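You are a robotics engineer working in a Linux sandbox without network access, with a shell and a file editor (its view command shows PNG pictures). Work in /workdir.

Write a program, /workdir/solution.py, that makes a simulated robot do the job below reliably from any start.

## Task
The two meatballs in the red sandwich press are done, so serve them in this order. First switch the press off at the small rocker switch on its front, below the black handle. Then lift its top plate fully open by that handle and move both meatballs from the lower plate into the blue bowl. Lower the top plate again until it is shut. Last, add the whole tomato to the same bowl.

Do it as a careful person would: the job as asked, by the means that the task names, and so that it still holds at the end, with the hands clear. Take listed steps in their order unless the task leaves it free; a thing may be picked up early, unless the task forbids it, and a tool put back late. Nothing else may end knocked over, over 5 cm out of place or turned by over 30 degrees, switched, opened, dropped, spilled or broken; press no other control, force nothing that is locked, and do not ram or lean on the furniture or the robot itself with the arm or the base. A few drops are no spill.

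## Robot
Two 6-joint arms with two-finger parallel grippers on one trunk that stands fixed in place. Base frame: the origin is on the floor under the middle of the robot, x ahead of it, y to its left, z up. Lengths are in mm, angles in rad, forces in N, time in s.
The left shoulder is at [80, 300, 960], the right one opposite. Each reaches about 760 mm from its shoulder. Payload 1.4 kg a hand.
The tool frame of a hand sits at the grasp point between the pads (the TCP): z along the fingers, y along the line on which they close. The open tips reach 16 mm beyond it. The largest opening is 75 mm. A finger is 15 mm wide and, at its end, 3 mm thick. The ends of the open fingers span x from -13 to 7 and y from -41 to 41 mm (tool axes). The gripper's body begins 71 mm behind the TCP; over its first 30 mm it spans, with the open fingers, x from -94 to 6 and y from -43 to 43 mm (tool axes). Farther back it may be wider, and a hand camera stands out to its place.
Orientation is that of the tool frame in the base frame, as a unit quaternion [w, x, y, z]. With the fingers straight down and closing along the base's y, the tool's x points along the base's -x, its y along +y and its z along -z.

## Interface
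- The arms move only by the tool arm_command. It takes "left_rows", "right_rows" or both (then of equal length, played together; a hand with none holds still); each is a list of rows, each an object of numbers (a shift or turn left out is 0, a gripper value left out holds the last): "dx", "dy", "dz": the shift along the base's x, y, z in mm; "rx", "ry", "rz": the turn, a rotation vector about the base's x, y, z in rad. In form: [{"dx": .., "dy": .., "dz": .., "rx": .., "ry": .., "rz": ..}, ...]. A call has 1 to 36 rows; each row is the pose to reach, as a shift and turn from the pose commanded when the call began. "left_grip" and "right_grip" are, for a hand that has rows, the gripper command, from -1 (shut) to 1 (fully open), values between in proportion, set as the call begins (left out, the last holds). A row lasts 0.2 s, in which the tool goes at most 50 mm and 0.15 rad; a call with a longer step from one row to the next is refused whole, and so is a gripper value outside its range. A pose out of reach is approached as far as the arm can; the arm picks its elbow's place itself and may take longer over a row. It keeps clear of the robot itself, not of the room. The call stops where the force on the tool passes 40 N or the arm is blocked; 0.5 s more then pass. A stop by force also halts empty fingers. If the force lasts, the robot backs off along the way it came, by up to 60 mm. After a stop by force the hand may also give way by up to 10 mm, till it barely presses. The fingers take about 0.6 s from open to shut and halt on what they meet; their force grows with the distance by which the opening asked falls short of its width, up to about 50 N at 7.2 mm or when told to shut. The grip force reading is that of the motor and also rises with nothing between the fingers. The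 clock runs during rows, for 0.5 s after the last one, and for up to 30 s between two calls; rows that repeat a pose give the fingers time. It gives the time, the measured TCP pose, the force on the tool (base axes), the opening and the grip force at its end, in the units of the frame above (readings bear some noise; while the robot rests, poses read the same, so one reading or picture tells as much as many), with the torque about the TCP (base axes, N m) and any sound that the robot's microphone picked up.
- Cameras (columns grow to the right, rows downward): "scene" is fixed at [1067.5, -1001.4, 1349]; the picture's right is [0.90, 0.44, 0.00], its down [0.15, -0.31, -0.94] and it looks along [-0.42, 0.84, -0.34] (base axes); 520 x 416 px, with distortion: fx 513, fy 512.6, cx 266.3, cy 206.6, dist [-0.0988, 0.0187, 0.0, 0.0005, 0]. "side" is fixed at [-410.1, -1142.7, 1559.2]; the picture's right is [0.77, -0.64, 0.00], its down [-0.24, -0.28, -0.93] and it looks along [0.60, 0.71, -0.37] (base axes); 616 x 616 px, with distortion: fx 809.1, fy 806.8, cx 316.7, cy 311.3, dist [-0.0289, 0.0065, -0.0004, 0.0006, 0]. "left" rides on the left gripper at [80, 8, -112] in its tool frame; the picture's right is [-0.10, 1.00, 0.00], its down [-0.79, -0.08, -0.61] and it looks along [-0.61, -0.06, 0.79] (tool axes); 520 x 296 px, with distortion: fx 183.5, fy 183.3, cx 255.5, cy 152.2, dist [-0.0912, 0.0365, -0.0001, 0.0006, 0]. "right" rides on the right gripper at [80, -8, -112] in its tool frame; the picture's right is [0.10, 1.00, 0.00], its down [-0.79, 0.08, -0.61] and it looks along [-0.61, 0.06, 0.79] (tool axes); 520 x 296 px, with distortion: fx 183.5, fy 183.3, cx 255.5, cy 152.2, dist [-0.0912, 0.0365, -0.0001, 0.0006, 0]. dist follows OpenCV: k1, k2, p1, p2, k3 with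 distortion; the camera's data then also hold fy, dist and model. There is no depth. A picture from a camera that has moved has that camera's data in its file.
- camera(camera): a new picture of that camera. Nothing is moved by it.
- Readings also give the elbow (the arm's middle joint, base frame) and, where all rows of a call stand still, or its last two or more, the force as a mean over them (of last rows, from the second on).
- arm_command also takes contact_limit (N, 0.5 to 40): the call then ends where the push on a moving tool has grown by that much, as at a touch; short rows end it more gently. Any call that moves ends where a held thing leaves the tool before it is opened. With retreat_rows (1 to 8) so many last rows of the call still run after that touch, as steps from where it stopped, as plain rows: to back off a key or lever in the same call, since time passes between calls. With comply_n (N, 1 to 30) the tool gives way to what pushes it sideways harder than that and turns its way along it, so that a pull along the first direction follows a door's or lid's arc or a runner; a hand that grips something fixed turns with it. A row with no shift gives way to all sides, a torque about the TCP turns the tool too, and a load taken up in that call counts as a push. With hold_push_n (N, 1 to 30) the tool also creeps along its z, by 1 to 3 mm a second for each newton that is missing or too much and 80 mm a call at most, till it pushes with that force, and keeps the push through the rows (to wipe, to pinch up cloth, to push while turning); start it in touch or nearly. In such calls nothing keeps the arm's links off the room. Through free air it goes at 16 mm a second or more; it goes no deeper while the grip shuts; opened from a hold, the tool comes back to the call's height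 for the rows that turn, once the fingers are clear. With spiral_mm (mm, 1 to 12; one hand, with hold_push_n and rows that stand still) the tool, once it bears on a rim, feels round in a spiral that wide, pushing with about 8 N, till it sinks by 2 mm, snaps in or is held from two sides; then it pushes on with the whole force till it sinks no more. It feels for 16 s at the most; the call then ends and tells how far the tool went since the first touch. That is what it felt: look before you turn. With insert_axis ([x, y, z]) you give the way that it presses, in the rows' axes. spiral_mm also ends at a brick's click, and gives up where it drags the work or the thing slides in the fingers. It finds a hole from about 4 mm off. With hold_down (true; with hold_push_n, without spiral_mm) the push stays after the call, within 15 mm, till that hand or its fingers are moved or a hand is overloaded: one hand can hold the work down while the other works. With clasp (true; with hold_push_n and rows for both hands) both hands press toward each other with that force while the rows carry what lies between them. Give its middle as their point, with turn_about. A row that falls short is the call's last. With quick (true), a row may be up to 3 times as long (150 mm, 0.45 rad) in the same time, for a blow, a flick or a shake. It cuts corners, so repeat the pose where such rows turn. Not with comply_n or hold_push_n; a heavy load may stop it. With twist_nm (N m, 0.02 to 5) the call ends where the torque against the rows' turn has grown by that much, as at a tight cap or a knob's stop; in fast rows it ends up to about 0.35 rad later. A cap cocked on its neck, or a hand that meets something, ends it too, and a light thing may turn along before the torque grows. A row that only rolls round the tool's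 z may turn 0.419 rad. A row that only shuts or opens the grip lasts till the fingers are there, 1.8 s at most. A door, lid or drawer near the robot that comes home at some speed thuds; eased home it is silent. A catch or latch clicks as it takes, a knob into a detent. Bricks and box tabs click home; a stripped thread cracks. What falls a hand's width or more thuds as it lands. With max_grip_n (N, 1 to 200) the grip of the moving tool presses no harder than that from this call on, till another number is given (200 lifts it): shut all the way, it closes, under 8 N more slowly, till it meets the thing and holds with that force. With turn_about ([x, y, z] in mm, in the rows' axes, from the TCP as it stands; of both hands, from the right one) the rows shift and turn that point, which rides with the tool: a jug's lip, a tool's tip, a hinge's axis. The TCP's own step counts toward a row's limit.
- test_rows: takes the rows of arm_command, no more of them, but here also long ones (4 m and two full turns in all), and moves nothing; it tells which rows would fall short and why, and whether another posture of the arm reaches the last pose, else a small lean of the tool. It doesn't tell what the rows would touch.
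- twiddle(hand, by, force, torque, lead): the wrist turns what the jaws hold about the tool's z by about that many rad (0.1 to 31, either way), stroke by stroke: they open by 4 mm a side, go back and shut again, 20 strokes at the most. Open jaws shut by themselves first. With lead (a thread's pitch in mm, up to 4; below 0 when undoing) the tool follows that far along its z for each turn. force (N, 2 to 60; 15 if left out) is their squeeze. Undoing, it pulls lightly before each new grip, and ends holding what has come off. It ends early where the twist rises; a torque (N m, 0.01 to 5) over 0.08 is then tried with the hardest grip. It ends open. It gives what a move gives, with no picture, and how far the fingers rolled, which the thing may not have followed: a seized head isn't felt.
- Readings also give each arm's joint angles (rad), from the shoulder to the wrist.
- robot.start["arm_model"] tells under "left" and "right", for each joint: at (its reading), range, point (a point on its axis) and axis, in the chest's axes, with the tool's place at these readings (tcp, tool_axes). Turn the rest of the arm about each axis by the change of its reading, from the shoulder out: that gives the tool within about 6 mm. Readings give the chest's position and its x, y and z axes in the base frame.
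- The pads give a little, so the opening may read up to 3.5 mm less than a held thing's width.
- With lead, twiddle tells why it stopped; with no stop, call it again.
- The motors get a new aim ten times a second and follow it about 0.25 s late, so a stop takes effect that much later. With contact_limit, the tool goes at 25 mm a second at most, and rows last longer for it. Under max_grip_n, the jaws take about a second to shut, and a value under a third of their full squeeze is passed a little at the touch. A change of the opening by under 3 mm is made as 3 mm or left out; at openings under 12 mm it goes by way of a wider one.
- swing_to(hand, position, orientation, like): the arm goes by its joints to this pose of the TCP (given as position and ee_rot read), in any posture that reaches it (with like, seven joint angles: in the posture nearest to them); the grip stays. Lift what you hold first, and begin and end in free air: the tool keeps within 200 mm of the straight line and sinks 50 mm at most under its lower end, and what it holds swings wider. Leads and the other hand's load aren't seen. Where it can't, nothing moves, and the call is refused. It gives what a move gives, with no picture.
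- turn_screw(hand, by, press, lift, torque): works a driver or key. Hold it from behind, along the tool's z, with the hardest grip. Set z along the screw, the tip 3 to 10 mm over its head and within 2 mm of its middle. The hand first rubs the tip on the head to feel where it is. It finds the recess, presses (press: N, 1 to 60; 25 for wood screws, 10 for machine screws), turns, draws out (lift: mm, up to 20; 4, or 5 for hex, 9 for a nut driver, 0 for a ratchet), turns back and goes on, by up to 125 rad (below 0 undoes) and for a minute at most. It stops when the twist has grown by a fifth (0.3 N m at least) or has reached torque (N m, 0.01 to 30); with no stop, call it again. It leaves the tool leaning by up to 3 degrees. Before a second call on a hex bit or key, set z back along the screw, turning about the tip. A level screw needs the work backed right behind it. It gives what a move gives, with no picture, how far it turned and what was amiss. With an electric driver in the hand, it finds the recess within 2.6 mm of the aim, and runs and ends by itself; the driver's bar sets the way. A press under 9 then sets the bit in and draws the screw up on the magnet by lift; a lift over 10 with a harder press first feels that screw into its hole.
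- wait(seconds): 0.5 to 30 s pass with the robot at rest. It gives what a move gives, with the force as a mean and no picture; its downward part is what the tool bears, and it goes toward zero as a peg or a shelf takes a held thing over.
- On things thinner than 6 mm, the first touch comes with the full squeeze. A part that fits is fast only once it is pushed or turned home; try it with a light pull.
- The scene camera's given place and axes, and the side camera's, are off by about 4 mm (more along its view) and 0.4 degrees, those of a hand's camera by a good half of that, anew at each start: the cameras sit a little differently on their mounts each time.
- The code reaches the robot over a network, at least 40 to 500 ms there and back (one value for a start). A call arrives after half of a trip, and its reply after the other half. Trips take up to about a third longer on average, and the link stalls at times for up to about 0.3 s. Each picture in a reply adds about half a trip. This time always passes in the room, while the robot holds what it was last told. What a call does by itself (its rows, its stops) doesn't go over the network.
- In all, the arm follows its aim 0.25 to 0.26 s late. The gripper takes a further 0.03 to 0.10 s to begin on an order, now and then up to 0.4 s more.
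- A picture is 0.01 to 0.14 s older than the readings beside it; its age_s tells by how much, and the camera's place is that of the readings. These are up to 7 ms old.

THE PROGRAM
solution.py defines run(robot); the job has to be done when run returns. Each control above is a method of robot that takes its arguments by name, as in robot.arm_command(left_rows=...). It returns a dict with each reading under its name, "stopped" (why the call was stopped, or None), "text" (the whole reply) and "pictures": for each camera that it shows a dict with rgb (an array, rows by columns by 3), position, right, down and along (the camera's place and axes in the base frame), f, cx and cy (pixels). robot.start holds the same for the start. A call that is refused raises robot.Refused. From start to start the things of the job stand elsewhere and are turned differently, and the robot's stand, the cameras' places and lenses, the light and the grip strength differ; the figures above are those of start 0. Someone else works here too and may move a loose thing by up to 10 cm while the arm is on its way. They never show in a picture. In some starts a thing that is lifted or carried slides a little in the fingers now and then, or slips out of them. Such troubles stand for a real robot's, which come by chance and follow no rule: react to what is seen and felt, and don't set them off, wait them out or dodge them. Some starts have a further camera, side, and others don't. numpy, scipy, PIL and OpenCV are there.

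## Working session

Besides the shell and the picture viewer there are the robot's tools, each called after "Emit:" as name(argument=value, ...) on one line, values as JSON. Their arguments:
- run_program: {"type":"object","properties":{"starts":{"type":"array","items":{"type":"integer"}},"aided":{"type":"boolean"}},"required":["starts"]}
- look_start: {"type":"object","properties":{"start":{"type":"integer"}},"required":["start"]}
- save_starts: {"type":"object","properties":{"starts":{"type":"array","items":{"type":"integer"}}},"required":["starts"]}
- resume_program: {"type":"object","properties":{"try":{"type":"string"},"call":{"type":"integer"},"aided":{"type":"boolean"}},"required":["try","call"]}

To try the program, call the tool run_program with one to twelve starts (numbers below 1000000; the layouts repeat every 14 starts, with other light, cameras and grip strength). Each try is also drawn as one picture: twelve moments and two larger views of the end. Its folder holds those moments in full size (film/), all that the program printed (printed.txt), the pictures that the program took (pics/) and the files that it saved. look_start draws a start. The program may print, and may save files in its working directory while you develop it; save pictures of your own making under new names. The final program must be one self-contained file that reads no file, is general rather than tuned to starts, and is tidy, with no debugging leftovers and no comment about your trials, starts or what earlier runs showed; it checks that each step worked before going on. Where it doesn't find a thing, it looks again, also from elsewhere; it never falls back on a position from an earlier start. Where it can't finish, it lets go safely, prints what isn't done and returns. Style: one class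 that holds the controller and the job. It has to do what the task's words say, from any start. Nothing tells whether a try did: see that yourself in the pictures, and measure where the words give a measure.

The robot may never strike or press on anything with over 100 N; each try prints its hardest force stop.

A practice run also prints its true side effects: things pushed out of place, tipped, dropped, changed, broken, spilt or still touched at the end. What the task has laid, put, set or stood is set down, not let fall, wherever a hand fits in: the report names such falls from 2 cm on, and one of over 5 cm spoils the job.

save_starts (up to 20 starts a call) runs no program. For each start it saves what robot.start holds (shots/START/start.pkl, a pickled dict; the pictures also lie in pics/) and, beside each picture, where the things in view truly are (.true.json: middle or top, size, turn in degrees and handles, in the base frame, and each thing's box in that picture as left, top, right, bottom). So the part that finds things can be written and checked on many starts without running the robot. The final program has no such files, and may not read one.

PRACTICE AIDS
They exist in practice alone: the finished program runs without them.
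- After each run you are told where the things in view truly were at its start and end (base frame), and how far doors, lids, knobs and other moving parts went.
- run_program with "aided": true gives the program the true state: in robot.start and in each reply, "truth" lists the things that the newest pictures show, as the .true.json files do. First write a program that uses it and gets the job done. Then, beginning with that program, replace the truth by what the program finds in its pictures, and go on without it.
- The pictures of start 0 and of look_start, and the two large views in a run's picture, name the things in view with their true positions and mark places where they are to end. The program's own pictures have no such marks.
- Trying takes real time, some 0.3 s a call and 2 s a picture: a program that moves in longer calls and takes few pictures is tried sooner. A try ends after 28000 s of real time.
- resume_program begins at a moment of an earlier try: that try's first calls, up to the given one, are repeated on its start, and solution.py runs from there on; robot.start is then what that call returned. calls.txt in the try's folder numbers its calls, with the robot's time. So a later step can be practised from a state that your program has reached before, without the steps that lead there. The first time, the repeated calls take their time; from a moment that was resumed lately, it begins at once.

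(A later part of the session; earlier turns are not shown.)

```bash
cd /workdir; cat src/b_ctl.py | head -420
```

```text
class Server:
    """The controller and the job. The left hand works the lid, the right hand does the rest."""

    def __init__(self, robot):
        self.robot, self.reading = robot, robot.start
        self.arms = {hand: arm_of(robot.start, hand) for hand in HANDS}
        self.angles = {hand: arm["at"] for hand, arm in self.arms.items()}  # as read
        self.aims = dict(self.angles)  # as commanded
        self.mounts = {hand: np.linalg.inv(arm["tool"]) @ self.given_pose(robot.start["pictures"][hand])
                       for hand, arm in self.arms.items()}
        self.fixed_cameras = [name for name in ("scene", "side") if name in robot.start["pictures"]]
        self.state = np.zeros(STATES)
        self.state[2], self.state[LID_ANGLE] = USUAL_TABLE, AJAR
        self.cov = np.diag(np.r_[1, 1, 1, 1, 0.03, READING_ERROR, READING_ERROR,
                                 np.tile([0.007, 0.007, 0.007, 4, 4, 4], 2), np.full(6, 2.2)] ** 2)
        self.press_found = False
        self.things = {}  # the middle of each loose thing, where it was last seen
        self.spreads = {}  # the covariances of those places
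        self.mistakes = []  # places where the thing that is being sought turned out not to be
        self.hand = "right"  # the hand at work; the other one is parked or steadies the lid
        self.held, self.hold = None, None  # what it holds, and where in the tool that is
        self.taken_from = None
        self.lid_aim = None  # the lid angle that the left hand is aimed at, while it holds the bar
        self.random = np.random.default_rng(0)

    # ---- What is known ----

    @staticmethod
    def given_pose(picture):
        return frame_of_axes([picture[key] for key in ("right", "down", "along")], picture["position"])

    def joints(self, hand):
        return self.angles[hand] + self.state[ERROR[hand]]

    def tool(self, hand):
        return tool_pose(self.arms[hand], self.joints(hand))

    def width(self, hand):
        return self.reading[f"{hand}_grip_width"]

    def on_handle(self, hand):
        return hand == "left" and self.lid_aim is not None

    def press(self):
        return press_pose(self.state)

    def mount(self, hand, state):
        return frame(at=state[MOUNT[hand]]) @ self.mounts[hand]

    def camera_pose(self, view, state):
        name, error = view["name"], state[ERROR[view["name"]]]
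        if name in HANDS:
            return tool_pose(self.arms[name], view["joints"] + error) @ self.mount(name, state)
        return frame(turn(error[:3]) @ view["given"][:3, :3], view["given"][:3, 3] + error[3:])

    def doubt(self, index, spread):
        """Makes some of the filter's states less certain."""
        self.cov[index, index] += np.square(spread)

    # ---- Seeing ----

    def view_of(self, camera, picture):
        """A picture with its colour maps and the pixels that the robot covers."""
        view = dict(picture, name=camera, given=self.given_pose(picture), aligned=False)
        view["level"], view["has"] = colour_maps(view["rgb"])
        covered = np.zeros(view["rgb"].shape[:2], np.uint8)
        if camera in HANDS:
            read = view["given"] @ np.linalg.inv(self.mounts[camera])
            view["joints"] = self.angles[camera] = inverse(self.arms[camera], read)[0]
            covered |= self.gripper_mask(view, camera, self.width(camera))
        pose = self.camera_pose(view, self.state)
        for hand in set(HANDS) - {camera}:
            centres, radii = arm_spheres(self.arms[hand], self.joints(hand), hand_spheres(self.width(hand)))
            for centre, radius in zip(within(pose, centres), radii):
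                if centre[2] > 0.4 * norm(centre):
                    pixel = np.rint(project(view, centre)).astype(int).tolist()
                    cv2.circle(covered, pixel, int(view["f"] * (radius + 8) / centre[2]), 1, -1)
        view["robot"] = covered > 0
        return view

    def gripper_mask(self, view, hand, width):
        """The pixels that a hand covers in its own camera."""
        mount = self.mount(hand, self.state)
        mask = hull_mask(view, within(mount, grid((8, -94), (-45, 45), (-62, -101))), 4)
        for side, pair in itertools.product((-1, 1), zip(FINGER, FINGER[1:])):
            corners = [(x, side * (width / 2 + y), z) for z, far, thick in pair for x in (7.5, far) for y in (0, thick)]
            mask |= hull_mask(view, within(mount, np.array(corners)), 3)
        return mask

    def things_mask(self, view, names):
        """The pixels that these loose things cover."""
        pose, mask = self.camera_pose(view, self.state), np.zeros_like(view["robot"])
        for name in names:
            centre = self.held_place() if name == self.held else self.things[name]
            mask |= hull_mask(view, within(pose, centre + round_surface(name)), 3)
        return mask

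    def fit_press(self, view, prior, cov, guess=None):
        def model(state):
            eye = within(press_pose(state), self.camera_pose(view, state)[:3, 3])
            points, normals, colours, on_lid = press_edges(state[LID_ANGLE], eye)

            def place(other, out):
                moved = points + out * normals
                moved[on_lid] = apply(lid_pose(other[LID_ANGLE] - state[LID_ANGLE]), moved[on_lid])
                return within(self.camera_pose(view, other), apply(press_pose(other), moved))
            return colours, place

        hidden = view["robot"] | self.things_mask(view, self.things)
        free = np.r_[PRESS, LID_ANGLE, ERROR[view["name"]], MOUNT.get(view["name"], PRESS[:0])]
        return fit_edges(view, hidden, model, prior, cov, free, guess)

    def align(self, view):
        """Corrects the filter by the press's edges in a picture, from several guesses if need be."""
        fits = [self.fit_press(view, self.state, self.cov)]
        while len(fits) < 6 and max(fit[3] for fit in fits) < 0.5 and (fits[0][2] or len(fits) < 3):
            guess = self.random.multivariate_normal(self.state, self.cov)
            fits.append(self.fit_press(view, self.state, self.cov, guess))
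        state, cov, matches, share = max(fits, key=lambda fit: fit[2] * fit[3])
        view["aligned"] = matches >= 25 and share >= 0.4
        if view["aligned"]:
            self.state, self.cov = state, cov

    def align_fingers(self, view):
        """Corrects a hand camera's place on the hand by where it sees the open fingers."""
        hand = view["name"]
        points, normals = finger_edges(self.width(hand))

        def model(_):
            return np.full(len(points), DARK), lambda state, out: within(self.mount(hand, state), points + out * normals)

        state, cov, matches, _ = fit_edges(view, np.zeros_like(view["robot"]), model, self.state, self.cov,
                                           MOUNT[hand], noise=4)
        if matches >= 30:
            self.state, self.cov = state, cov

    def look(self, camera):
        view = self.view_of(camera, self.robot.camera(camera=camera)["pictures"][camera])
        if camera in HANDS and self.width(camera) > WIDEST - 1 and not self.held:
            self.align_fingers(view)
        if self.press_found:
            self.align(view)
        return view

    def search_press(self, view):
        """Looks for the press at every large red patch of a picture, turned every way."""
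        camera, guesses = self.camera_pose(view, self.state), []
        eye, red = camera[:3, 3], view["has"][RED] & ~view["robot"]
        places = grid(np.arange(200, 1000, 25), np.arange(-600, 601, 25), [USUAL_TABLE + 80])
        pixels = project(view, within(camera, places[:, None] + grid(*[(-70, -25, 25, 70)] * 2, (-40, 30))))
        redness = pick_pixels(red, pixels, False).mean(1) * (norm(places - eye) > 150)
        for _ in range(2):
            middle = places[redness.argmax()]
            if redness.max() < 0.15:
                break
            redness[norm(places - middle) < 250] = 0
            along_sight = (middle - eye) / min(middle[2] - eye[2], -150) * np.array([-60, -30, 0, 30, 60])[:, None]
            origins = (middle - 80 * UP + along_sight[:, None] + grid(*[np.arange(-105, 106, 15)] * 2, [0])).reshape(-1, 3)
            for yaw in np.radians(np.arange(0, 360, 10)):
                pose = frame(spin(UP, yaw), middle - 80 * UP)
                points, normals, colours, _ = press_edges(self.state[LID_ANGLE], within(pose, eye), 22)
                hits = []
                for out in (-9, 9):
                    pixels = project(view, within(camera, origins[:, None] + (points + out * normals) @ pose[:3, :3].T))
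                    hit = np.where(colours == RED, *(pick_pixels(view["has"][k], pixels, False) for k in (RED, DARK)))
                    hits.append(np.where(pick_pixels(view["robot"], pixels, True), 0.3, hit))
                score = (hits[0] * (1 - hits[1])).mean(1)
                guesses.append((score.max(), *origins[score.argmax()], yaw))
        cov, fits = self.cov.copy(), []
        cov[PRESS], cov[:, PRESS] = 0, 0
        cov[PRESS, PRESS] = np.square([20, 20, 20, 0.1])
        for guess in sorted(guesses, reverse=True)[:6]:
            fits.append(self.fit_press(view, np.r_[guess[1:], self.state[len(PRESS):]], cov))
        state, cov, matches, share = max(fits, key=lambda fit: fit[2] * fit[3], default=(None, None, 0, 0))
        if matches >= 90 and share >= 0.55:
            self.state, self.cov, self.press_found = state, cov, True
        return self.press_found

    def cover(self, view, name):
        """The pixels where something else may hide a thing, or be taken for it."""
        camera = self.camera_pose(view, self.state)
        others = self.things_mask(view, set(self.things) - {name, "bowl"})
        hidden = view["robot"] | others & ~(view["has"][BLUE] & (name == "bowl"))
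        if name != "bowl" and "bowl" in self.things:
            wall = within(camera, self.things["bowl"] + round_surface("bowl"))
            hidden |= hull_mask(view, wall, 0) & ~hull_mask(view, wall[-48:], 0)
        for part in (press_parts(self.state[LID_ANGLE])[key] for key in ("base", "lid") if name == "tomato"):
            corners = apply(self.press() @ part[0], grid(*[(-1, 1)] * 3) * (part[1] + 0.8 * part[2]))
            hidden |= hull_mask(view, within(camera, np.linspace(corners[:, None], corners, 8).reshape(-1, 3)), 2)
        return hidden

    def fit_round(self, view, name, place, spread):
        """A thing's middle and its covariance, if the picture has its outline and colour near a place, or None."""
        kind, camera, hidden = kind_of(name), self.camera_pose(view, self.state), self.cover(view, name)

        def model(state):
            points, normals = round_edges(kind, state[:3], camera[:3, 3])
            return (np.full(len(points), SHAPES[kind][0]),
                    lambda other, out: within(camera, other[:3] + points + (other[3] + out) * normals))

        state, cov, matches, share = fit_edges(view, hidden, model, np.append(place, 0),
                                               block_diag(spread, SWELL[kind] ** 2), range(4), roughness=ROUGHNESS[kind])
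        place, swell = state[:3], state[3]
        if matches < 12 or share < 0.45 or swell < -3 or blob_scores(view, hidden, camera, kind, place[None])[0] < 0.35:
            return None
        return place, cov[:2, :2] + np.eye(2) * (1 + 0.008 * norm(place - camera[:3, 3])) ** 2

    def measure(self, view, name, place, spread):
        """Notes a resting thing's place if the picture shows it near a place with this covariance."""
        on_plate = name in MEATBALLS and not self.in_bowl(place)
        found = self.fit_round(view, name, place, block_diag(spread, (1.5 if on_plate else 3.5) ** 2))
        if found:
            for content in self.served() if name == "bowl" else ():
                self.things[content] = self.things[content] + found[0] - self.things[name]
            self.things[name], self.spreads[name] = found
        return bool(found)

    def see_held(self, view):
        """Corrects where in the hand the held thing is."""
        tool = self.tool(self.hand)
        found = self.fit_round(view, self.held, self.held_place(), tool[:3, :3] * (16, 2, 16) @ tool[:3, :3].T)
        if found:
            self.hold = within(tool, found[0]) * (1, 0, 1)

    def spot(self, view, name, places):
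        """Notes a thing's place if the picture shows it at one of these."""
        camera = self.camera_pose(view, self.state)
        scores, pale, _ = blob_scores(view, self.cover(view, name), camera, kind_of(name), places)
        scores[unit(camera[:3, 3] - places)[:, 2] < 0.17] = 0  # too flat a view to tell how far it is
        scores[(places[:, 2] < self.state[2] + BALL + 1) & (pale < 0.65)] = 0  # not on the table top
        scores -= 0.3 * sum(norm(places - mistake) < 30 for mistake in self.mistakes)
        places, scores = places[scores > 0.55], scores[scores > 0.55]
        scores *= self.past_press(camera[:3, 3], places)
        if not scores.any():
            return False
        best = places[(scores > scores.max() - 0.07) & (norm(places - places[scores.argmax()]) < size_of(name)[0])]
        return self.measure(view, name, best.mean(0), 64 * np.eye(2))

    def past_press(self, eye, places):
        """Which places are not behind the press, as seen from the eye."""
        eye, places, parts = within(self.press(), eye), within(self.press(), places), press_parts(self.state[LID_ANGLE])
        return np.min([ray_gap(parts[name], eye, unit(places - eye), 0, norm(places - eye))
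                       for name in ("base", "lid")], 0) > 0

    def resting_height(self, name, places, beneath=()):
        """How high the middle of a thing lies at these places: on the table, the plate, the bowl or things in it."""
        radius, height = size_of(name)
        heights = np.full(len(places), self.state[2] + height)
        if name == "bowl":
            return heights
        x, y, _ = within(self.press(), places).T
        heights[(np.abs(x) < PLATE_X) & (y > PLATE_FRONT) & (y < PLATE_BACK)] += PLATE_TOP
        if "bowl" in self.things:
            out, steps = norm((places - self.things["bowl"])[:, :2]), np.arange(0, 50, 2)
            gaps = bowl_gap(grid(steps, [0], np.arange(60, -24, -1) + radius - height)).reshape(len(steps), -1)
            heights[out < 48] = self.things["bowl"][2] + np.interp(out[out < 48], steps, 60 - (gaps < radius).argmax(1))
        for other in beneath:
            apart = norm((places - self.things[other])[:, :2]) / (radius + BALL)
            over = self.things[other][2] + (height + BALL) * np.sqrt(np.maximum(1 - apart ** 2, 0))
            heights = np.where(apart < 0.9, np.maximum(heights, over), heights)
        return heights

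    def bearers(self, name):
        """The things that this one stays on top of: the tomato does on the meatballs, which roll off each other."""
        return set(self.served()) - {name} if name == "tomato" else ()

    def resting_places(self, name, around, reach):
        """The places near a point where a thing could lie."""
        radius = size_of(name)[0]
        steps = np.arange(-reach, reach + 1, radius / (6 if reach < 200 else 3.5))
        places = grid(steps + around[0], steps + around[1], [0])
        beyond = (np.abs(within(self.press(), places)[:, :2] - (0, -15)) - (150, 115)).max(1)
        places = places[(beyond > 0.5 * radius) | (beyond < -12) & (name in MEATBALLS)]
        places[:, 2] = self.resting_height(name, places, self.bearers(name))
        return places

    def in_bowl(self, point):
        return "bowl" in self.things and norm((point - self.things["bowl"])[:2]) < 45

    def served(self):
        """The things that were last seen in the bowl."""
        return [name for name, at in self.things.items() if name not in ("bowl", self.held) and self.in_bowl(at)]

    def confirm(self, view, name):
        """Whether the picture shows a thing at its last place."""
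        place = self.things[name].copy()
        if name not in self.served():
            place[2] = self.resting_height(name, place[None])[0]
        return self.measure(view, name, place, self.spreads[name])

    def spot_near(self, view, name):
        return self.spot(view, name, self.resting_places(name, self.things[name], 130))

    def spot_anywhere(self, view, name):
        return self.spot(view, name, self.resting_places(name, (620, 0), 480))

    def gone(self, view, name):
        """Whether the picture plainly shows that a thing is no longer at its last place."""
        camera, steps = self.camera_pose(view, self.state), np.linspace(-0.5, 0.5, 3) * size_of(name)[0]
        places = self.things[name] + grid(steps, steps, steps)
        scores, _, in_sight = blob_scores(view, self.cover(view, name), camera, kind_of(name), places)
        return in_sight.min() > 0.6 and scores.max() < 0.25 and self.past_press(camera[:3, 3], places).all()

    def notice_moves(self, view):
        """Finds those things again that are gone from their places. Returns whether there were any."""
        return any([self.gone(view, name) and self.spot_near(view, name)
                    for name in sorted(set(self.things) - {self.held, *self.served()})])

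    # ---- Planning ----

    def solve(self, hand, tools, margin=0.0):
        """The joint angles for tool pose(s), and whether the arm can take them with this margin."""
        arm = self.arms[hand]
        joints, spare = inverse(arm, tools)
        read = joints - self.state[ERROR[hand]]
        inside = ((read > arm["range"][:, 0] + margin) & (read < arm["range"][:, 1] - margin)).all(-1)
        return joints, inside & (spare > 0.3) & ((read[..., 2] - arm["zero"][2]) * arm["sign"][2] > 0.24 + margin)

    def room(self, hand, joints, width, ignore=(), lid_angle=None):
        """The least distance of the arm, the hand and what it holds from everything else."""
        spheres = hand_spheres(width)
        if self.held and hand == self.hand and "held" not in ignore:
            spheres = np.vstack([spheres, (*self.hold, size_of(self.held)[0])])
        centres, radii = arm_spheres(self.arms[hand], joints, spheres)
        gap, on_press = centres[..., 2] - self.state[2], within(self.press(), centres)
        if self.press_found:
            near = box_gap(box((-150, -195, 0), (150, 240, 385), 0), on_press) < radii + 50
            parts = press_parts(self.state[LID_ANGLE] if lid_angle is None else lid_angle)
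            gap[near] = np.min([gap[near]] + [box_gap(parts[name], on_press[near]) for name in parts
                                              if name not in ignore], 0)
        for name in set(self.things) - {self.held, *ignore}:
            away = norm(centres - self.things[name]) - size_of(name)[0]
            if name == "bowl":
                near = away < radii + 50
                away[near] = bowl_gap(centres[near] - self.things[name])
            gap = np.minimum(gap, away)
        other = HANDS[hand == "left"]
        others, sizes = arm_spheres(self.arms[other], self.joints(other), hand_spheres(WIDEST)[::4])
        apart = (cdist(centres.reshape(-1, 3), others) - sizes).min(1).reshape(gap.shape) - ARMS_APART
        return (np.minimum(gap, apart) - radii).min(-1)

    def route(self, hand, goal, width):
        """The shortest of some paths to these joint angles that keeps its distance from everything."""
        arm, start, vias = self.arms[hand], self.joints(hand), []
        for tool in tool_pose(arm, np.array([start, goal])):
            inward = unit((arm["point"][0] - tool[:3, 3]) * (1, 1, 0))
            shifts = grid((0, 30, 70, 120, 190), (0, 50, 110), (0, 50))[1:] @ [UP, inward, -tool[:3, 2]]
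            joints, possible = self.solve(hand, frame(at=shifts) @ tool, 0.02)
            vias.append([[]] + [[via] for via in joints[possible]])
        routes = [np.array([start, *a, *b, goal]) for a, b in itertools.product(*vias)]
        lever = np.array([500, 500, 400, 250, 200, 90])
        routes.sort(key=lambda route: norm(np.diff(route, axis=0) * lever).sum())
        ends, best = self.room(hand, np.array([start, goal]), width), (-np.inf, None)
        for route in routes[:12] + routes[12::max(len(routes) // 150, 1)]:
            along = np.r_[0, np.cumsum(norm(np.diff(route, axis=0) * lever) + 1e-6)]
            steps = np.union1d(np.arange(0, along[-1], 15), along)
            path = np.column_stack([np.interp(steps, along, column) for column in route.T])
            wanted = np.minimum(np.minimum(ends[0] - 2 + 0.1 * steps, ends[1] - 2 + 0.1 * (along[-1] - steps)), 22)
            slack = (self.room(hand, path, width) - wanted).min()
            if slack > best[0]:
                best = slack, path
            if slack >= 0:
                break
        if best[0] < -8:
            raise RuntimeError(f"no free way for the {hand} hand")
        return best[1]

    def search(self, low, high, merit):
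        """The parameters within bounds that have the most merit, and that merit, by differential evolution."""
        options = self.random.uniform(low, high, (1500, len(low)))
        merits = merit(options)
        best = np.argsort(-merits)[:80]
        options, merits = options[best], merits[best]
        for _ in range(40):
            leader = options[np.argsort(-merits)[self.random.integers(16, size=80)]]
            a, b = self.random.permutation(options), self.random.permutation(options)
            trials = np.clip(options + self.random.uniform(0.3, 0.9, (80, 1)) * (leader - options + a - b), low, high)
            tried = merit(trials)
            options, merits = np.where((tried > merits)[:, None], trials, options), np.maximum(tried, merits)
        return options[merits.argmax()], merits.max()

    def room_at(self, hand, tools, width, ignore):
        """The room that an arm has at these tool poses; far below nothing where it can't take them."""
        joints, possible = self.solve(hand, tools, 0.07)
        room = np.full(len(tools), -1000.0)
        room[possible] = self.room(hand, joints[possible], width, ignore)
        return room

    def heading_to(self, hand, point):
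        return np.arctan2(*(point - self.arms[hand]["point"][0])[1::-1])

    # ---- Moving ----

    def extra_lag(self, hand):
        """How much farther the joints are behind their aims than friction explains."""
        lag = self.aims[hand] - self.angles[hand]
        return lag - np.clip(lag, -FRICTION, FRICTION)

    def follow(self, hand, path, pace, **options):
        """Moves the arm along true joint angles, by at most `pace` mm a row. Returns why it stopped, if it did."""
        arm = self.arms[hand]
        tools = tool_pose(arm, path)
        along = np.r_[0, np.cumsum(np.maximum(norm(np.diff(tools[:, :3, 3], axis=0)) / pace, 1e-6 + norm(
            turn_between(tools[:-1], tools[1:])) / min(0.005 * pace, 0.11)))]
        steps = np.r_[0, np.cumsum(np.convolve(np.ones(int(along[-1]) + 1), np.ones(2 + (along[-1] > 4))))]
        rows = np.column_stack([np.interp(steps / steps[-1] * along[-1], along, column) for column in path.T])
        heading = rows[1:] - rows[np.maximum(np.arange(1, len(rows)) - 4, 0)]
        aims = rows[1:] - self.state[ERROR[hand]] + FRICTION * np.tanh(heading / 0.002)
        if not self.on_handle(hand):
            aims += np.clip(self.extra_lag(hand), -SAG, SAG)
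        for part in np.array_split(aims, -(-len(aims) // 36)):
            if self.command(hand, part, **options):
                return self.reading["stopped"]
        return None

    def command(self, hand, aims, **options):
        """One call that aims the joints at each of these readings in turn. Returns why it stopped, if it did."""
        arm = self.arms[hand]
        start, tools = tool_pose(arm, self.aims[hand]), tool_pose(arm, aims)
        rows = np.column_stack([tools[:, :3, 3] - start[:3, 3], turn_between(start, tools)])
```

```bash
cd /workdir; sed -n 420,560p src/b_ctl.py
```

```text
        rows = np.column_stack([tools[:, :3, 3] - start[:3, 3], turn_between(start, tools)])
        rows = [dict(zip(("dx", "dy", "dz", "rx", "ry", "rz"), row)) for row in rows.tolist()]
        self.take_in(hand, self.robot.arm_command(**{f"{hand}_rows": rows}, **options))
        self.aims[hand] = self.angles[hand] if self.reading["stopped"] else aims[-1]
        return self.reading["stopped"]

    def take_in(self, hand, reading):
        """Notes a reading. The more the arm has moved, the less is known of its errors."""
        angles = np.array(reading[f"{hand}_joint angles"])[JOINTS]
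        self.doubt(ERROR[hand], 0.001 + 0.007 * np.sqrt(np.abs(angles - self.angles[hand]).max()))
        self.reading, self.angles[hand] = reading, angles

    def grip(self, hand, width, force=200, rows=3):
        """Sets the fingers' opening, with the arm at rest."""
        self.command(hand, np.tile(self.aims[hand], (rows, 1)), max_grip_n=force,
                     **{f"{hand}_grip": float(np.clip(2 * width / WIDEST - 1, -1, 1))})

    def release(self, hand, width):
        """Lets go of what a hand holds. The robot then aims the arm where it stands."""
        self.grip(hand, width)
        self.aims[hand] = self.angles[hand]
        if self.on_handle(hand):
            self.lid_aim = None
        else:
            self.held = None

    def nudge(self, hand, shift):
        """Shifts the hand's aim a little, whatever it is touching."""
        arm = self.arms[hand]
        self.command(hand, inverse(arm, frame(at=[shift]) @ tool_pose(arm, self.aims[hand]))[0])

    def line_to(self, hand, tool, pace=12):
        """Moves the hand straight to a pose. Returns whether it could."""
        start, shares = self.tool(hand), np.linspace(0, 1, 12)[:, None]
        path, possible = self.solve(hand, frame(turn(shares * turn_between(start, tool)) @ start[:3, :3],
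                                                start[:3, 3] + shares * (tool - start)[:3, 3]))
        return possible[-1] and not self.follow(hand, path, pace)

    def travel(self, hand, tool, pace=36):
        """Moves the hand to a pose, around whatever is in the way. Returns whether it could."""
        goal, possible = self.solve(hand, tool)
        self.aims[hand] = self.aims[hand] - self.extra_lag(hand)  # in free air it is an offset of the aims
        return possible and not self.follow(hand, self.route(hand, goal, self.width(hand)), pace)

    def park(self, hand):
        """Takes the hand out of the way, high and near its shoulder."""
        shoulder = self.arms[hand]["point"][1]
        yaw = 0.4 * np.sign(shoulder[1])
        self.travel(hand, frame(aim(yaw, 1.2, 0), shoulder + spin(UP, yaw) @ (290, 0, 30)))

    def work_with(self, hand):
        if self.on_handle(hand):
            self.leave_handle()
        if hand != self.hand and not self.on_handle(self.hand):
            self.park(self.hand)
        self.hand = hand

    def look_at(self, hand, target, extent=60.0, steep=0.0):
        """Takes a picture of a place from a new, free viewpoint that has the press in sight too."""
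        heading, count = self.heading_to(hand, target), 8000
        axes = aim(*self.random.uniform((heading - 0.6, 0.5, -1.8), (heading + 0.6, 1.7, 1.8), (count, 3)).T)
        offsets = self.random.uniform((-160, -170, 30 + extent), (70, 170, 110 + 2 * extent), (count, 3))
        tools = holding(axes, target, offsets)
        joints, possible = self.solve(hand, tools, 0.1)
        possible &= tools[:, 2, 3] > self.state[2] + (110 if self.press_found else 230)
        tools, joints = tools[possible][:1000], joints[possible][:1000]
        picture, cameras = self.robot.start["pictures"][hand], tools @ self.mounts[hand]
        covered = self.gripper_mask(picture, hand, self.width(hand))
        score = steep * unit(cameras[:, :3, 3] - target)[:, 2] - 0.2 * np.abs(joints - self.joints(hand)).max(1)
        for weight, points in ((4, target + grid(*[(-extent, 0, extent)] * 2, [0])),
                               (self.press_found, apply(self.press(), grid((-150, 0, 150), (-150, 0, 100), (10, 110))))):
            pixels = project(picture, apply(np.linalg.inv(cameras), points))
            score += weight * (~pick_pixels(covered, pixels, True)).mean(1)
        best = np.argsort(-score)[:150]
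        for tool in tools[best][self.room(hand, joints[best], WIDEST) > 45][:1]:
            self.travel(hand, tool)
        return self.look(hand)

    # ---- Finding things ----

    def find_press(self):
        """Finds the press, moving the arms out of the cameras' way and looking round if need be."""
        self.press_found = False
        for attempt in range(6):
            if any(self.search_press(self.look(camera)) for camera in self.fixed_cameras):
                return
            for hand in HANDS:
                if attempt == 0:
                    self.line_to(hand, frame(at=100 * UP) @ self.tool(hand), 30)
                    continue
                target = (self.random.uniform(450, 650), self.arms[hand]["point"][0, 1] / 5, USUAL_TABLE)
                if self.search_press(self.look_at(hand, np.array(target), 130)):
                    return
                self.park(hand)
        raise RuntimeError("the sandwich press was not found")

    def check_press(self):
        """Measures the lid's angle afresh, and looks for the press again if it is not where it was."""
        for camera in self.fixed_cameras:
            view, cov = self.look(camera), self.cov.copy()
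            cov[LID_ANGLE], cov[:, LID_ANGLE] = 0, 0
            cov[LID_ANGLE, LID_ANGLE] = 0.1 ** 2
            fits = [self.fit_press(view, np.where(np.arange(STATES) == LID_ANGLE, angle, self.state), cov)
                    for angle in np.linspace(SHUT, OPEN, 9)]
            state, cov, matches, share = max(fits, key=lambda fit: fit[2] * fit[3])
            if matches >= 60 and share >= 0.6:
                self.state, self.cov = state, cov
                self.notice_moves(view)
                return
        self.find_press()

    def find(self, name):
        """Finds a thing and makes sure of it from near by, with the hand at work. Returns that picture."""
        located, self.mistakes = name in self.things, []
        for attempt in range(12):
            located = located or any(self.spot_anywhere(self.look(camera), name) for camera in self.fixed_cameras)
            if not located or attempt % 4 == 3:
                target = np.array([*self.random.uniform((400, -300), (750, 300)), self.state[2]])
                located = self.spot_anywhere(self.look_at(self.hand, target, 130, steep=1), name) or located
            if not located and attempt % 2 == 0 or name not in self.things:
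                continue
            target = self.things[name]
            view = self.look_at(self.hand, target, 60 + 5 * attempt, steep=1 + 2 * self.in_bowl(target))
            located = self.confirm(view, name) or self.spot_near(view, name)
            if not located:
                self.mistakes.append(target)
            elif norm(self.things[name] - target) < 25:
                self.mistakes = []
                return view
        raise RuntimeError(f"the {kind_of(name)} was not found")

    def survey(self):
        self.find_press()
        views = [self.look(camera) for camera in self.fixed_cameras]
        for name in ("bowl", "tomato"):
            any(self.spot_anywhere(view, name) for view in views)
        self.look_at("right", apply(self.press(), (80, -100, 40)), 110)
        for name in ("bowl", "tomato"):
            self.find(name)
```

```bash
cd /workdir; cat src/c_job.py
```

```text
    # ---- The switch ----

    def leading_tip(self, axes):
        """The point of the shut fingertips that is nearest the press's front, in the tool frame."""
        corners = grid((-8, 7), (-3, 3), [0])
        weights = np.exp(self.press()[:3, 1] @ axes @ corners.T)
        return weights @ corners / weights.sum(-1, keepdims=True) + (0, 0, 16)

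    def switch_pose(self, axes, gap):
        """The pose(s) with the fingertips this far before the rocker: level with it when near, above it when far."""
        level = min(gap, 14)
        point = apply(self.press(), ROCKER + (0, -level, 0)) - (gap - level) * axes[..., 2]
        return holding(axes, point, self.leading_tip(axes))

    def plan_switch(self):
        """The tool axes that meet the rocker as squarely as the things around it allow."""
        square = (self.state[3] + np.pi / 2, 0, 0)

        def merit(options):
            poses = [self.switch_pose(aim(*(options + square).T), gap) for gap in (0, 14, 40, 70)]
            room = np.min([self.room_at("right", pose, 0, ("base", "rocker")) for pose in poses], 0)
            return 0.5 * np.minimum(room, 14) - 4 * options[:, 0] ** 2 - 6 * options[:, 1] ** 2

        option, best = self.search((-0.8, 0.25, -2), (0.8, 1.05, 2), merit)
        if best < -5:
            raise RuntimeError("there is no way to the switch")
        return aim(*(option + square))

    def lamp_lit(self):
        """Whether the pilot lamp beside the switch shines, from a picture that has it in plain sight."""
        for attempt in range(6):
            view = self.look_at("right", apply(self.press(), LAMP), 30) if attempt else self.look("right")
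            camera = np.linalg.inv(self.press()) @ self.camera_pose(view, self.state)
            patch = LAMP + grid(np.arange(-4, 4.1, 0.5), [0], np.arange(-4, 4.1, 0.5))
            eye, pixels = camera[:3, 3], project(view, within(camera, patch))
            hidden = pick_pixels(view["robot"] | self.things_mask(view, self.things), pixels, True).any()
            handle = [part for name, part in press_parts(self.state[LID_ANGLE]).items() if "handle" in name]
            hidden |= any(ray_gap(part, eye, unit(patch - eye), 0, norm(patch - eye)).min() < 0 for part in handle)
            if view["aligned"] and not hidden and unit(LAMP - eye)[1] > 0.4:
                return pick_pixels(view["rgb"].min(2), pixels, 0).max() > 150
        raise RuntimeError("the lamp of the press can't be seen")

    def press_rocker(self, axes, height):
        """Brings the fingertips onto the rocker, this much above the usual place, and presses till it clicks."""
        for gap in (30, 14, 8):
            view = self.look("right")
            if gap > 14 and (self.notice_moves(view) or not view["aligned"]):
                return
            self.line_to("right", frame(at=height * UP) @ self.switch_pose(axes, gap))
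        tip, resting, pressed = self.leading_tip(axes), self.aims["right"], 0
        for _ in range(25):
            aside, gap, rise = ROCKER + height * UP - within(self.press(), apply(self.tool("right"), tip))
            if "click" in self.reading.get("heard", "") or gap < -7 or pressed > 27:
                break
            if np.hypot(aside, rise) < 2.3:
                inward = 2.5
            elif rise > 0 and gap < 3:
                inward = 1  # tips that slide down the rocker are led back up while they press
            else:
                inward = np.clip(gap - 5, -4, 2.5)  # others are lined up in front of it first
            self.nudge("right", self.press()[:3, :3] @ np.clip((aside, inward, rise), -4, 4))
            pressed += inward
        self.command("right", np.linspace(self.aims["right"], resting, 4)[1:])
        self.line_to("right", self.switch_pose(axes, 14))

    def switch_off(self):
        for height in (0, -1.2, 1.5, -2.5, 0, 3, -4):
            axes = self.plan_switch()
            self.grip("right", 0, 20)
            if self.travel("right", self.switch_pose(axes, 70)):
                self.press_rocker(axes, height)
            self.line_to("right", self.switch_pose(axes, 70))
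            self.check_press()
            if not self.lamp_lit():
                return
        raise RuntimeError("the lamp of the press is still lit")

    # ---- The lid ----

    def handle_pose(self, plan, angle, depth):
        """The pose(s) of the left hand at a lid angle, with the bar this deep between the fingers."""
        along, yaw, roll, pitch_shut, pitch_open = np.asarray(plan).T
        pitch = pitch_shut + (pitch_open - pitch_shut) * angle / OPEN
        axes = self.press()[:3, :3] @ spin((-1, 0, 0), pitch) @ aim(np.pi / 2 + yaw, 0, roll)
        bar = apply(self.press() @ lid_pose(angle), BAR) + np.multiply.outer(along, self.press()[:3, 0])
        return holding(axes, bar, (-8, 0, -depth))

    def plan_lid(self):
        """Where and how to hold the bar so that it turns in the fingers as little as the reach allows."""
        plans = grid((-60, -30, 0, 30), *(np.radians(degrees) for degrees in (
            (-24, -16, -8, 0, 8, 16, 24), (-90, 90), np.arange(0, 51, 5), np.arange(-10, 61, 5))))
        poses = [(angle, 12) for angle in np.linspace(SHUT - 0.04, OPEN + 0.04, 7)] + [(SHUT, -45), (OPEN, -45)]
        for angle, depth in poses:
            plans = plans[self.solve("left", self.handle_pose(plans, angle, depth), 0.1)[1]]
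        plans = plans[np.argsort(plans[:, 3] - plans[:, 4] + 2 * plans[:, 1] ** 2)]
        for batch in np.array_split(plans, len(plans) // 60 + 1):
            for angle, depth in poses:
                joints = self.solve("left", self.handle_pose(batch, angle, depth))[0]
                batch = batch[self.room("left", joints, 50, lid_angle=angle) > 7]
            if len(batch):
                return batch[0]
        raise RuntimeError("the handle is out of reach")

    def take_handle(self, plan, depth):
        """Grips the bar with the left hand. Returns whether it has it."""
        self.grip("left", WIDEST)
        if not self.travel("left", self.handle_pose(plan, self.state[LID_ANGLE], -45)):
            return False
        for step in (-18, depth):
            if not (self.look("left")["aligned"]
                    and self.line_to("left", self.handle_pose(plan, self.state[LID_ANGLE], step))):
                return False
        self.grip("left", 30)
        self.grip("left", 0, 15, 4)
        self.lid_aim = self.state[LID_ANGLE]
        return self.has_handle()

    def has_handle(self):
        return abs(self.width("left") - 2 * BAR_RADIUS) < 7

    def swing_lid(self, plan, depth, goal, pace):
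        """Takes the bar along its arc to a lid angle, and sees where the lid is. Returns whether it is still held."""
        tools = [self.handle_pose(plan, angle, depth) for angle in np.linspace(self.lid_aim, goal, 10)]
        stopped = self.follow("left", self.solve("left", np.array(tools))[0], pace)
        bars = np.array([within(self.press(), apply(self.tool("left"), (-8, 0, -depth - 4))), BAR]) - HINGE
        now, shut = np.arctan2(bars[:, 2], -bars[:, 1])
        self.lid_aim, self.state[LID_ANGLE] = goal, np.clip(now - shut, SHUT, OPEN)
        self.doubt(LID_ANGLE, 0.05)
        self.look(self.fixed_cameras[0])
        return not stopped and self.has_handle()

    def leave_handle(self):
        """Opens the left hand and draws it straight back from the bar."""
        self.release("left", 55)
        self.line_to("left", self.tool("left") @ frame(at=(0, 0, -65)))
        self.grip("left", WIDEST)

    def see_lid(self):
        """Lets go of the handle and measures the lid's angle, from afar and from near by."""
        self.leave_handle()
        self.check_press()
        self.look_at("left", apply(self.press() @ lid_pose(self.state[LID_ANGLE]), (0, -100, 90)), 130)
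        return self.state[LID_ANGLE]

    def lead_lid(self, depth, stages):
        """Takes the handle and leads the lid through stages (degrees, pace). Returns the plan if it still has it."""
        plan, way = self.plan_lid(), np.sign(stages[-1][0] - stages[0][0])
        self.look_at("left", apply(self.press() @ lid_pose(self.state[LID_ANGLE]), BAR), 100)
        if not self.take_handle(plan, depth):
            return None
        for degrees, pace in stages:
            angle = np.radians(degrees)
            if way * (angle - self.lid_aim) > 0 and not self.swing_lid(plan, depth, angle, pace):
                return None
        return plan

    def open_lid(self):
        """Eases the lid onto its stop and keeps hold of it, since letting go jolts the press and its load."""
        self.work_with("left")
        for _ in range(4):
            plan = self.lead_lid(10, ((25, 14), (55, 14), (86, 14), (94, 6), (98, 2.5)))
            for _ in range(0 if plan is None else 9):
                short = OPEN - self.state[LID_ANGLE]
                if short < np.radians(0.4):
                    return
                if not self.swing_lid(plan, 10, self.lid_aim + np.clip(0.8 * short, 0.008, 0.025), 1.5):
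                    break
            if self.see_lid() > OPEN - np.radians(1.5):
                return
        raise RuntimeError("the top plate did not open fully")

    def shut_lid(self):
        self.work_with("left")
        for _ in range(4):
            self.lead_lid(4, ((75, 14), (45, 14), (14, 14), (6, 6), (-2, 2.5)))
            if self.see_lid() < SHUT + np.radians(1.2):
                return
        raise RuntimeError("the top plate did not shut")

    # ---- The food ----

    @staticmethod
    def backed(tools, distance):
        """Tool pose(s) drawn back along the fingers and upward."""
        return frame(at=distance * unit(UP - tools[..., :3, 2])) @ tools

    def within_reach(self, tool, give):
        """The pose, drawn back along the fingers by up to this much if the arm can't take it."""
        tools = tool @ frame(at=np.linspace(0, -give, 7)[:, None] * UP)
        return tools[self.solve(self.hand, tools)[1].argmax()]

    def step_to(self, tool, pace):
        """Moves the hand at work a short way, and back at once if it meets something. Returns whether it got there."""
        before = self.aims[self.hand]
        if self.line_to(self.hand, tool, pace) and norm((self.tool(self.hand) - tool)[:3, 3]) < 15:
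            return True
        self.command(self.hand, np.linspace(self.aims[self.hand], before, 4)[1:])
        return False

    def approach(self, goal, name, backs, give):
        """Comes up to a pose step by step, looking before each. The pose goes with the named thing, if any.
        Returns False if the way is barred, if that thing is not seen, or if something has moved or slipped."""
        planned, hold, shift = self.things.get(name), self.hold, np.zeros(3)
        if not self.travel(self.hand, self.backed(goal, backs[0])):
            return False
        for back in (*backs[1:], 0, 0, 0):
            if self.held and not self.has_held():
                return False
            view, sunk = self.look(self.hand), 0
            if self.held:
                self.see_held(view)
                sunk = max(goal[2, :3] @ (hold - self.hold), 0)
            if name:
                seen = self.confirm(view, name)
                shift = self.things[name] - planned
                if norm(shift) > 15 or not seen and (back == backs[1] or self.gone(view, name)):
                    return False
            if back and self.notice_moves(view):
                return False
            end = self.within_reach(frame(at=shift + sunk * UP) @ goal, give)
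            if (np.abs(within(self.tool(self.hand), end[:3, 3])) < (3.5, 4, 4.5)).all():
                break
            if not self.step_to(self.backed(end, back), 12 if back else 5):
                if back:
                    return False
                goal = self.backed(goal, 4)  # it touches down early
        return True

    def has_held(self):
        return abs(self.width(self.hand) - 2 * size_of(self.held)[0]) < 10

    def held_place(self):
        return apply(self.tool(self.hand), self.hold)

    def fall(self):
        """How far the held thing is above where it would come to rest."""
        place = self.held_place()
        return place[2] - self.resting_height(self.held, place[None], self.bearers(self.held))[0]

    def rise(self):
        """Draws the hand back and up from where it has been working."""
        tool = self.tool(self.hand)
        for distance in (70, 40, 20):
            if self.solve(self.hand, self.backed(tool, distance))[1]:
                self.line_to(self.hand, self.backed(tool, distance))
                return

    def plan_pick(self, hand, name):
        """The pose that takes a thing from as steeply above as there is room for, or None."""
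        opening, _, offset = GRASPS[kind_of(name)]
        ahead = (self.heading_to(hand, self.things[name]), 0, 0)

        def tools_of(options):
            return holding(aim(*(options + ahead).T), self.things[name], offset)

        def merit(options):
            tools = tools_of(options)
            room = np.min([self.room_at(hand, self.backed(tools, back), opening, [name]) - 0.05 * back
                           for back in (0, 30, 75)], 0)
            return (np.minimum(room, 4) + 0.1 * np.minimum(room, 12) - 12 * np.abs(tools[:, 2, 1])
                    - 2 * (options[:, 1] - 1.15) ** 2 - 0.5 * options[:, 0] ** 2 - 0.3 * options[:, 2] ** 2)

        option, best = self.search((-1.2, 0.3, -1.8), (1.2, np.pi / 2, 1.8), merit)
        return tools_of(option) if best > (-3 if hand == "right" and name in MEATBALLS else -8) else None

    def pick(self, name):
        """Takes a thing in the right hand, or in the left if only that reaches it. Returns whether it is held."""
        opening, force, _ = GRASPS[kind_of(name)]
        for hand in ("right", "left"):
            goal = self.plan_pick(hand, name)
            if goal is not None:
                break
        else:
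            raise RuntimeError(f"the {kind_of(name)} is out of reach")
        self.work_with(hand)
        self.grip(hand, opening)
        if self.approach(goal, name, (75, 40, 16), 4):
            self.held, self.taken_from = name, self.things[name]
            self.hold = within(self.tool(hand), self.things[name]) * (1, 0, 1)
            self.grip(hand, 0, force, 8)
            if not self.has_held():
                self.release(hand, opening)
        self.rise()
        if self.held:
            self.see_held(self.look(hand))
        return self.held is not None

    def plan_place(self, middle, reach):
        """The pose that sets the held thing down near a point, as low as the hand gets there, or None."""
        ahead, width = (self.heading_to(self.hand, middle), 0, 0), self.width(self.hand) + 8
        lowest = self.resting_height(self.held, middle[None])[0]

        def tools_of(options):
            places = middle + options[:, 3:] * (1, 1, 0) / np.maximum(norm(options[:, 3:5]) / reach, 1)[:, None]
            places[:, 2] = self.resting_height(self.held, places, self.served()) + options[:, 5]
            return holding(aim(*(options[:, :3] + ahead).T), places, self.hold), places[:, 2] - lowest

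        def merit(options):
            tools, drop = tools_of(options)
            room = np.min([self.room_at(self.hand, self.backed(tools, back), width, ["held"] * (back < 12) + self.served())
                           for back in (0, 12, 30, 60)], 0)
            return (20 * np.minimum(room - 4, 0) + 0.3 * np.minimum(room, 10) - 0.7 * drop - 0.6 * options[:, 5]
                    - 15 * np.abs(tools[:, 2, 1]) - 2 * (options[:, 1] - 1.1) ** 2 - options[:, 0] ** 2 - options[:, 2] ** 2)

        option, best = self.search((-1, 0.2, -1.6, -reach, -reach, 1), (1, np.pi / 2, 1.6, reach, reach, 45), merit)
        return tools_of(option[None])[0][0] if best > (-75 if self.hand == "right" else -25) else None

    def put(self, goal, name=None):
        """Takes the held thing to a pose and lets go. Returns whether the hand is empty, also if by a slip."""
        arrived = self.approach(goal, name, (60, 25, 10), 12) and self.fall() < 44
        self.things[self.held] = self.held_place()
        if not arrived:
            self.grip(self.hand, 0, GRASPS[kind_of(self.held)][1], 6)
        if arrived or not self.has_held():
            self.release(self.hand, min(self.width(self.hand) + 10, WIDEST) if arrived else WIDEST)
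        self.rise()
        return self.held is None

    def handover_place(self):
        """A free place on the lower plate, as near as may be to the right arm."""
        places = apply(self.press(), grid(np.arange(-100, 101, 10), (-85, -65), [PLATE_TOP + BALL]))
        for other in set(self.things) - {self.held}:
            places = places[norm(places - self.things[other]) > 65]
        return places[norm(places - self.arms["right"]["point"][0]).argmin()]

    def deliver(self):
        """Sets the held thing down in the bowl. A left hand that can't get there leaves it for the right one."""
        for _ in range(5):
            goal, name = self.plan_place(self.things["bowl"], 47 - size_of(self.held)[0]), "bowl"
            if goal is None and self.hand == "left" and self.held in MEATBALLS:
                goal, name = self.plan_place(self.handover_place(), 1), None
            if goal is None:
                raise RuntimeError("the bowl is out of reach")
            if self.put(goal, name):
                return
            self.find("bowl")
        raise RuntimeError("the hand did not get to the bowl")

    def find_meatballs(self):
        """Finds both meatballs afresh: in the bowl, on the plate, or wherever else they have got to."""
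        last = [self.things.pop(name) for name in MEATBALLS if name in self.things]
        plate = apply(self.press(), (0, -30, PLATE_TOP))
        for site in ["bowl"] * any(map(self.in_bowl, last)) + ["plate", "bowl", "plate"]:
            view = self.find("bowl") if site == "bowl" else self.look_at("right", plate, 110, steep=1)
            around, reach = (self.things["bowl"], 42) if site == "bowl" else (plate, 170)
            if all(name in self.things or self.spot(view, name, self.resting_places(name, around, reach))
                   for name in MEATBALLS):
                return
        for name in MEATBALLS:
            if name not in self.things:
                self.find(name)

    def serve_meatballs(self):
        for _ in range(10):
            self.work_with("right")
            self.grip("right", WIDEST)
            self.find_meatballs()
            waiting = [name for name in MEATBALLS if name not in self.served()]
            if not waiting:
                return
            if self.pick(min(waiting, key=lambda name: norm(self.things[name] - self.things["bowl"]))):
                if len(waiting) == 1:
                    self.give_up_handle()
                self.deliver()
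        raise RuntimeError("the meatballs could not be moved")

    def serve_tomato(self):
        for _ in range(7):
            self.work_with("right")
            self.find("bowl")
            self.find("tomato")
            if "tomato" in self.served():
                return
            if self.pick("tomato"):
                self.deliver()
        raise RuntimeError("the tomato could not be moved")

    # ---- The job ----

    def let_go(self):
        """Ends safely: what the hands hold is lowered and let go of, and they are taken out of the way."""
        for step in (self.set_down, self.give_up_handle, lambda: self.park(self.hand)):
            try:
                step()
            except (RuntimeError, self.robot.Refused) as trouble:
                print(f"While letting go: {trouble}.")

    def set_down(self):
        """Puts a held thing back where it was taken from, or else lowers it where the hand is."""
        goal = self.held and self.plan_place(self.taken_from, 1)
        if self.held and (goal is None or not self.put(goal)):
            self.line_to(self.hand, frame(at=-self.fall() * UP) @ self.tool(self.hand), 6)
            self.release(self.hand, WIDEST)
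            self.rise()

    def give_up_handle(self):
        if self.on_handle("left"):
            self.leave_handle()
            self.park("left")

    def serve(self):
        steps = [("find the press, the bowl and the tomato", self.survey),
                 ("switch the press off", self.switch_off),
                 ("open the top plate", self.open_lid),
                 ("move the meatballs into the bowl", self.serve_meatballs),
                 ("shut the top plate", self.shut_lid),
                 ("add the tomato to the bowl", self.serve_tomato),
                 ("take the hand clear", lambda: self.park(self.hand))]
        for number, (_, step) in enumerate(steps):
            try:
                step()
            except (RuntimeError, self.robot.Refused) as trouble:
                self.let_go()
                print(f"Stopped: {trouble}. Not done: {'; '.join(words for words, _ in steps[number:])}.")
                return
        print("The meatballs and the tomato are in the bowl; the press is off and shut.")


def run(robot):
    Server(robot).serve()
```

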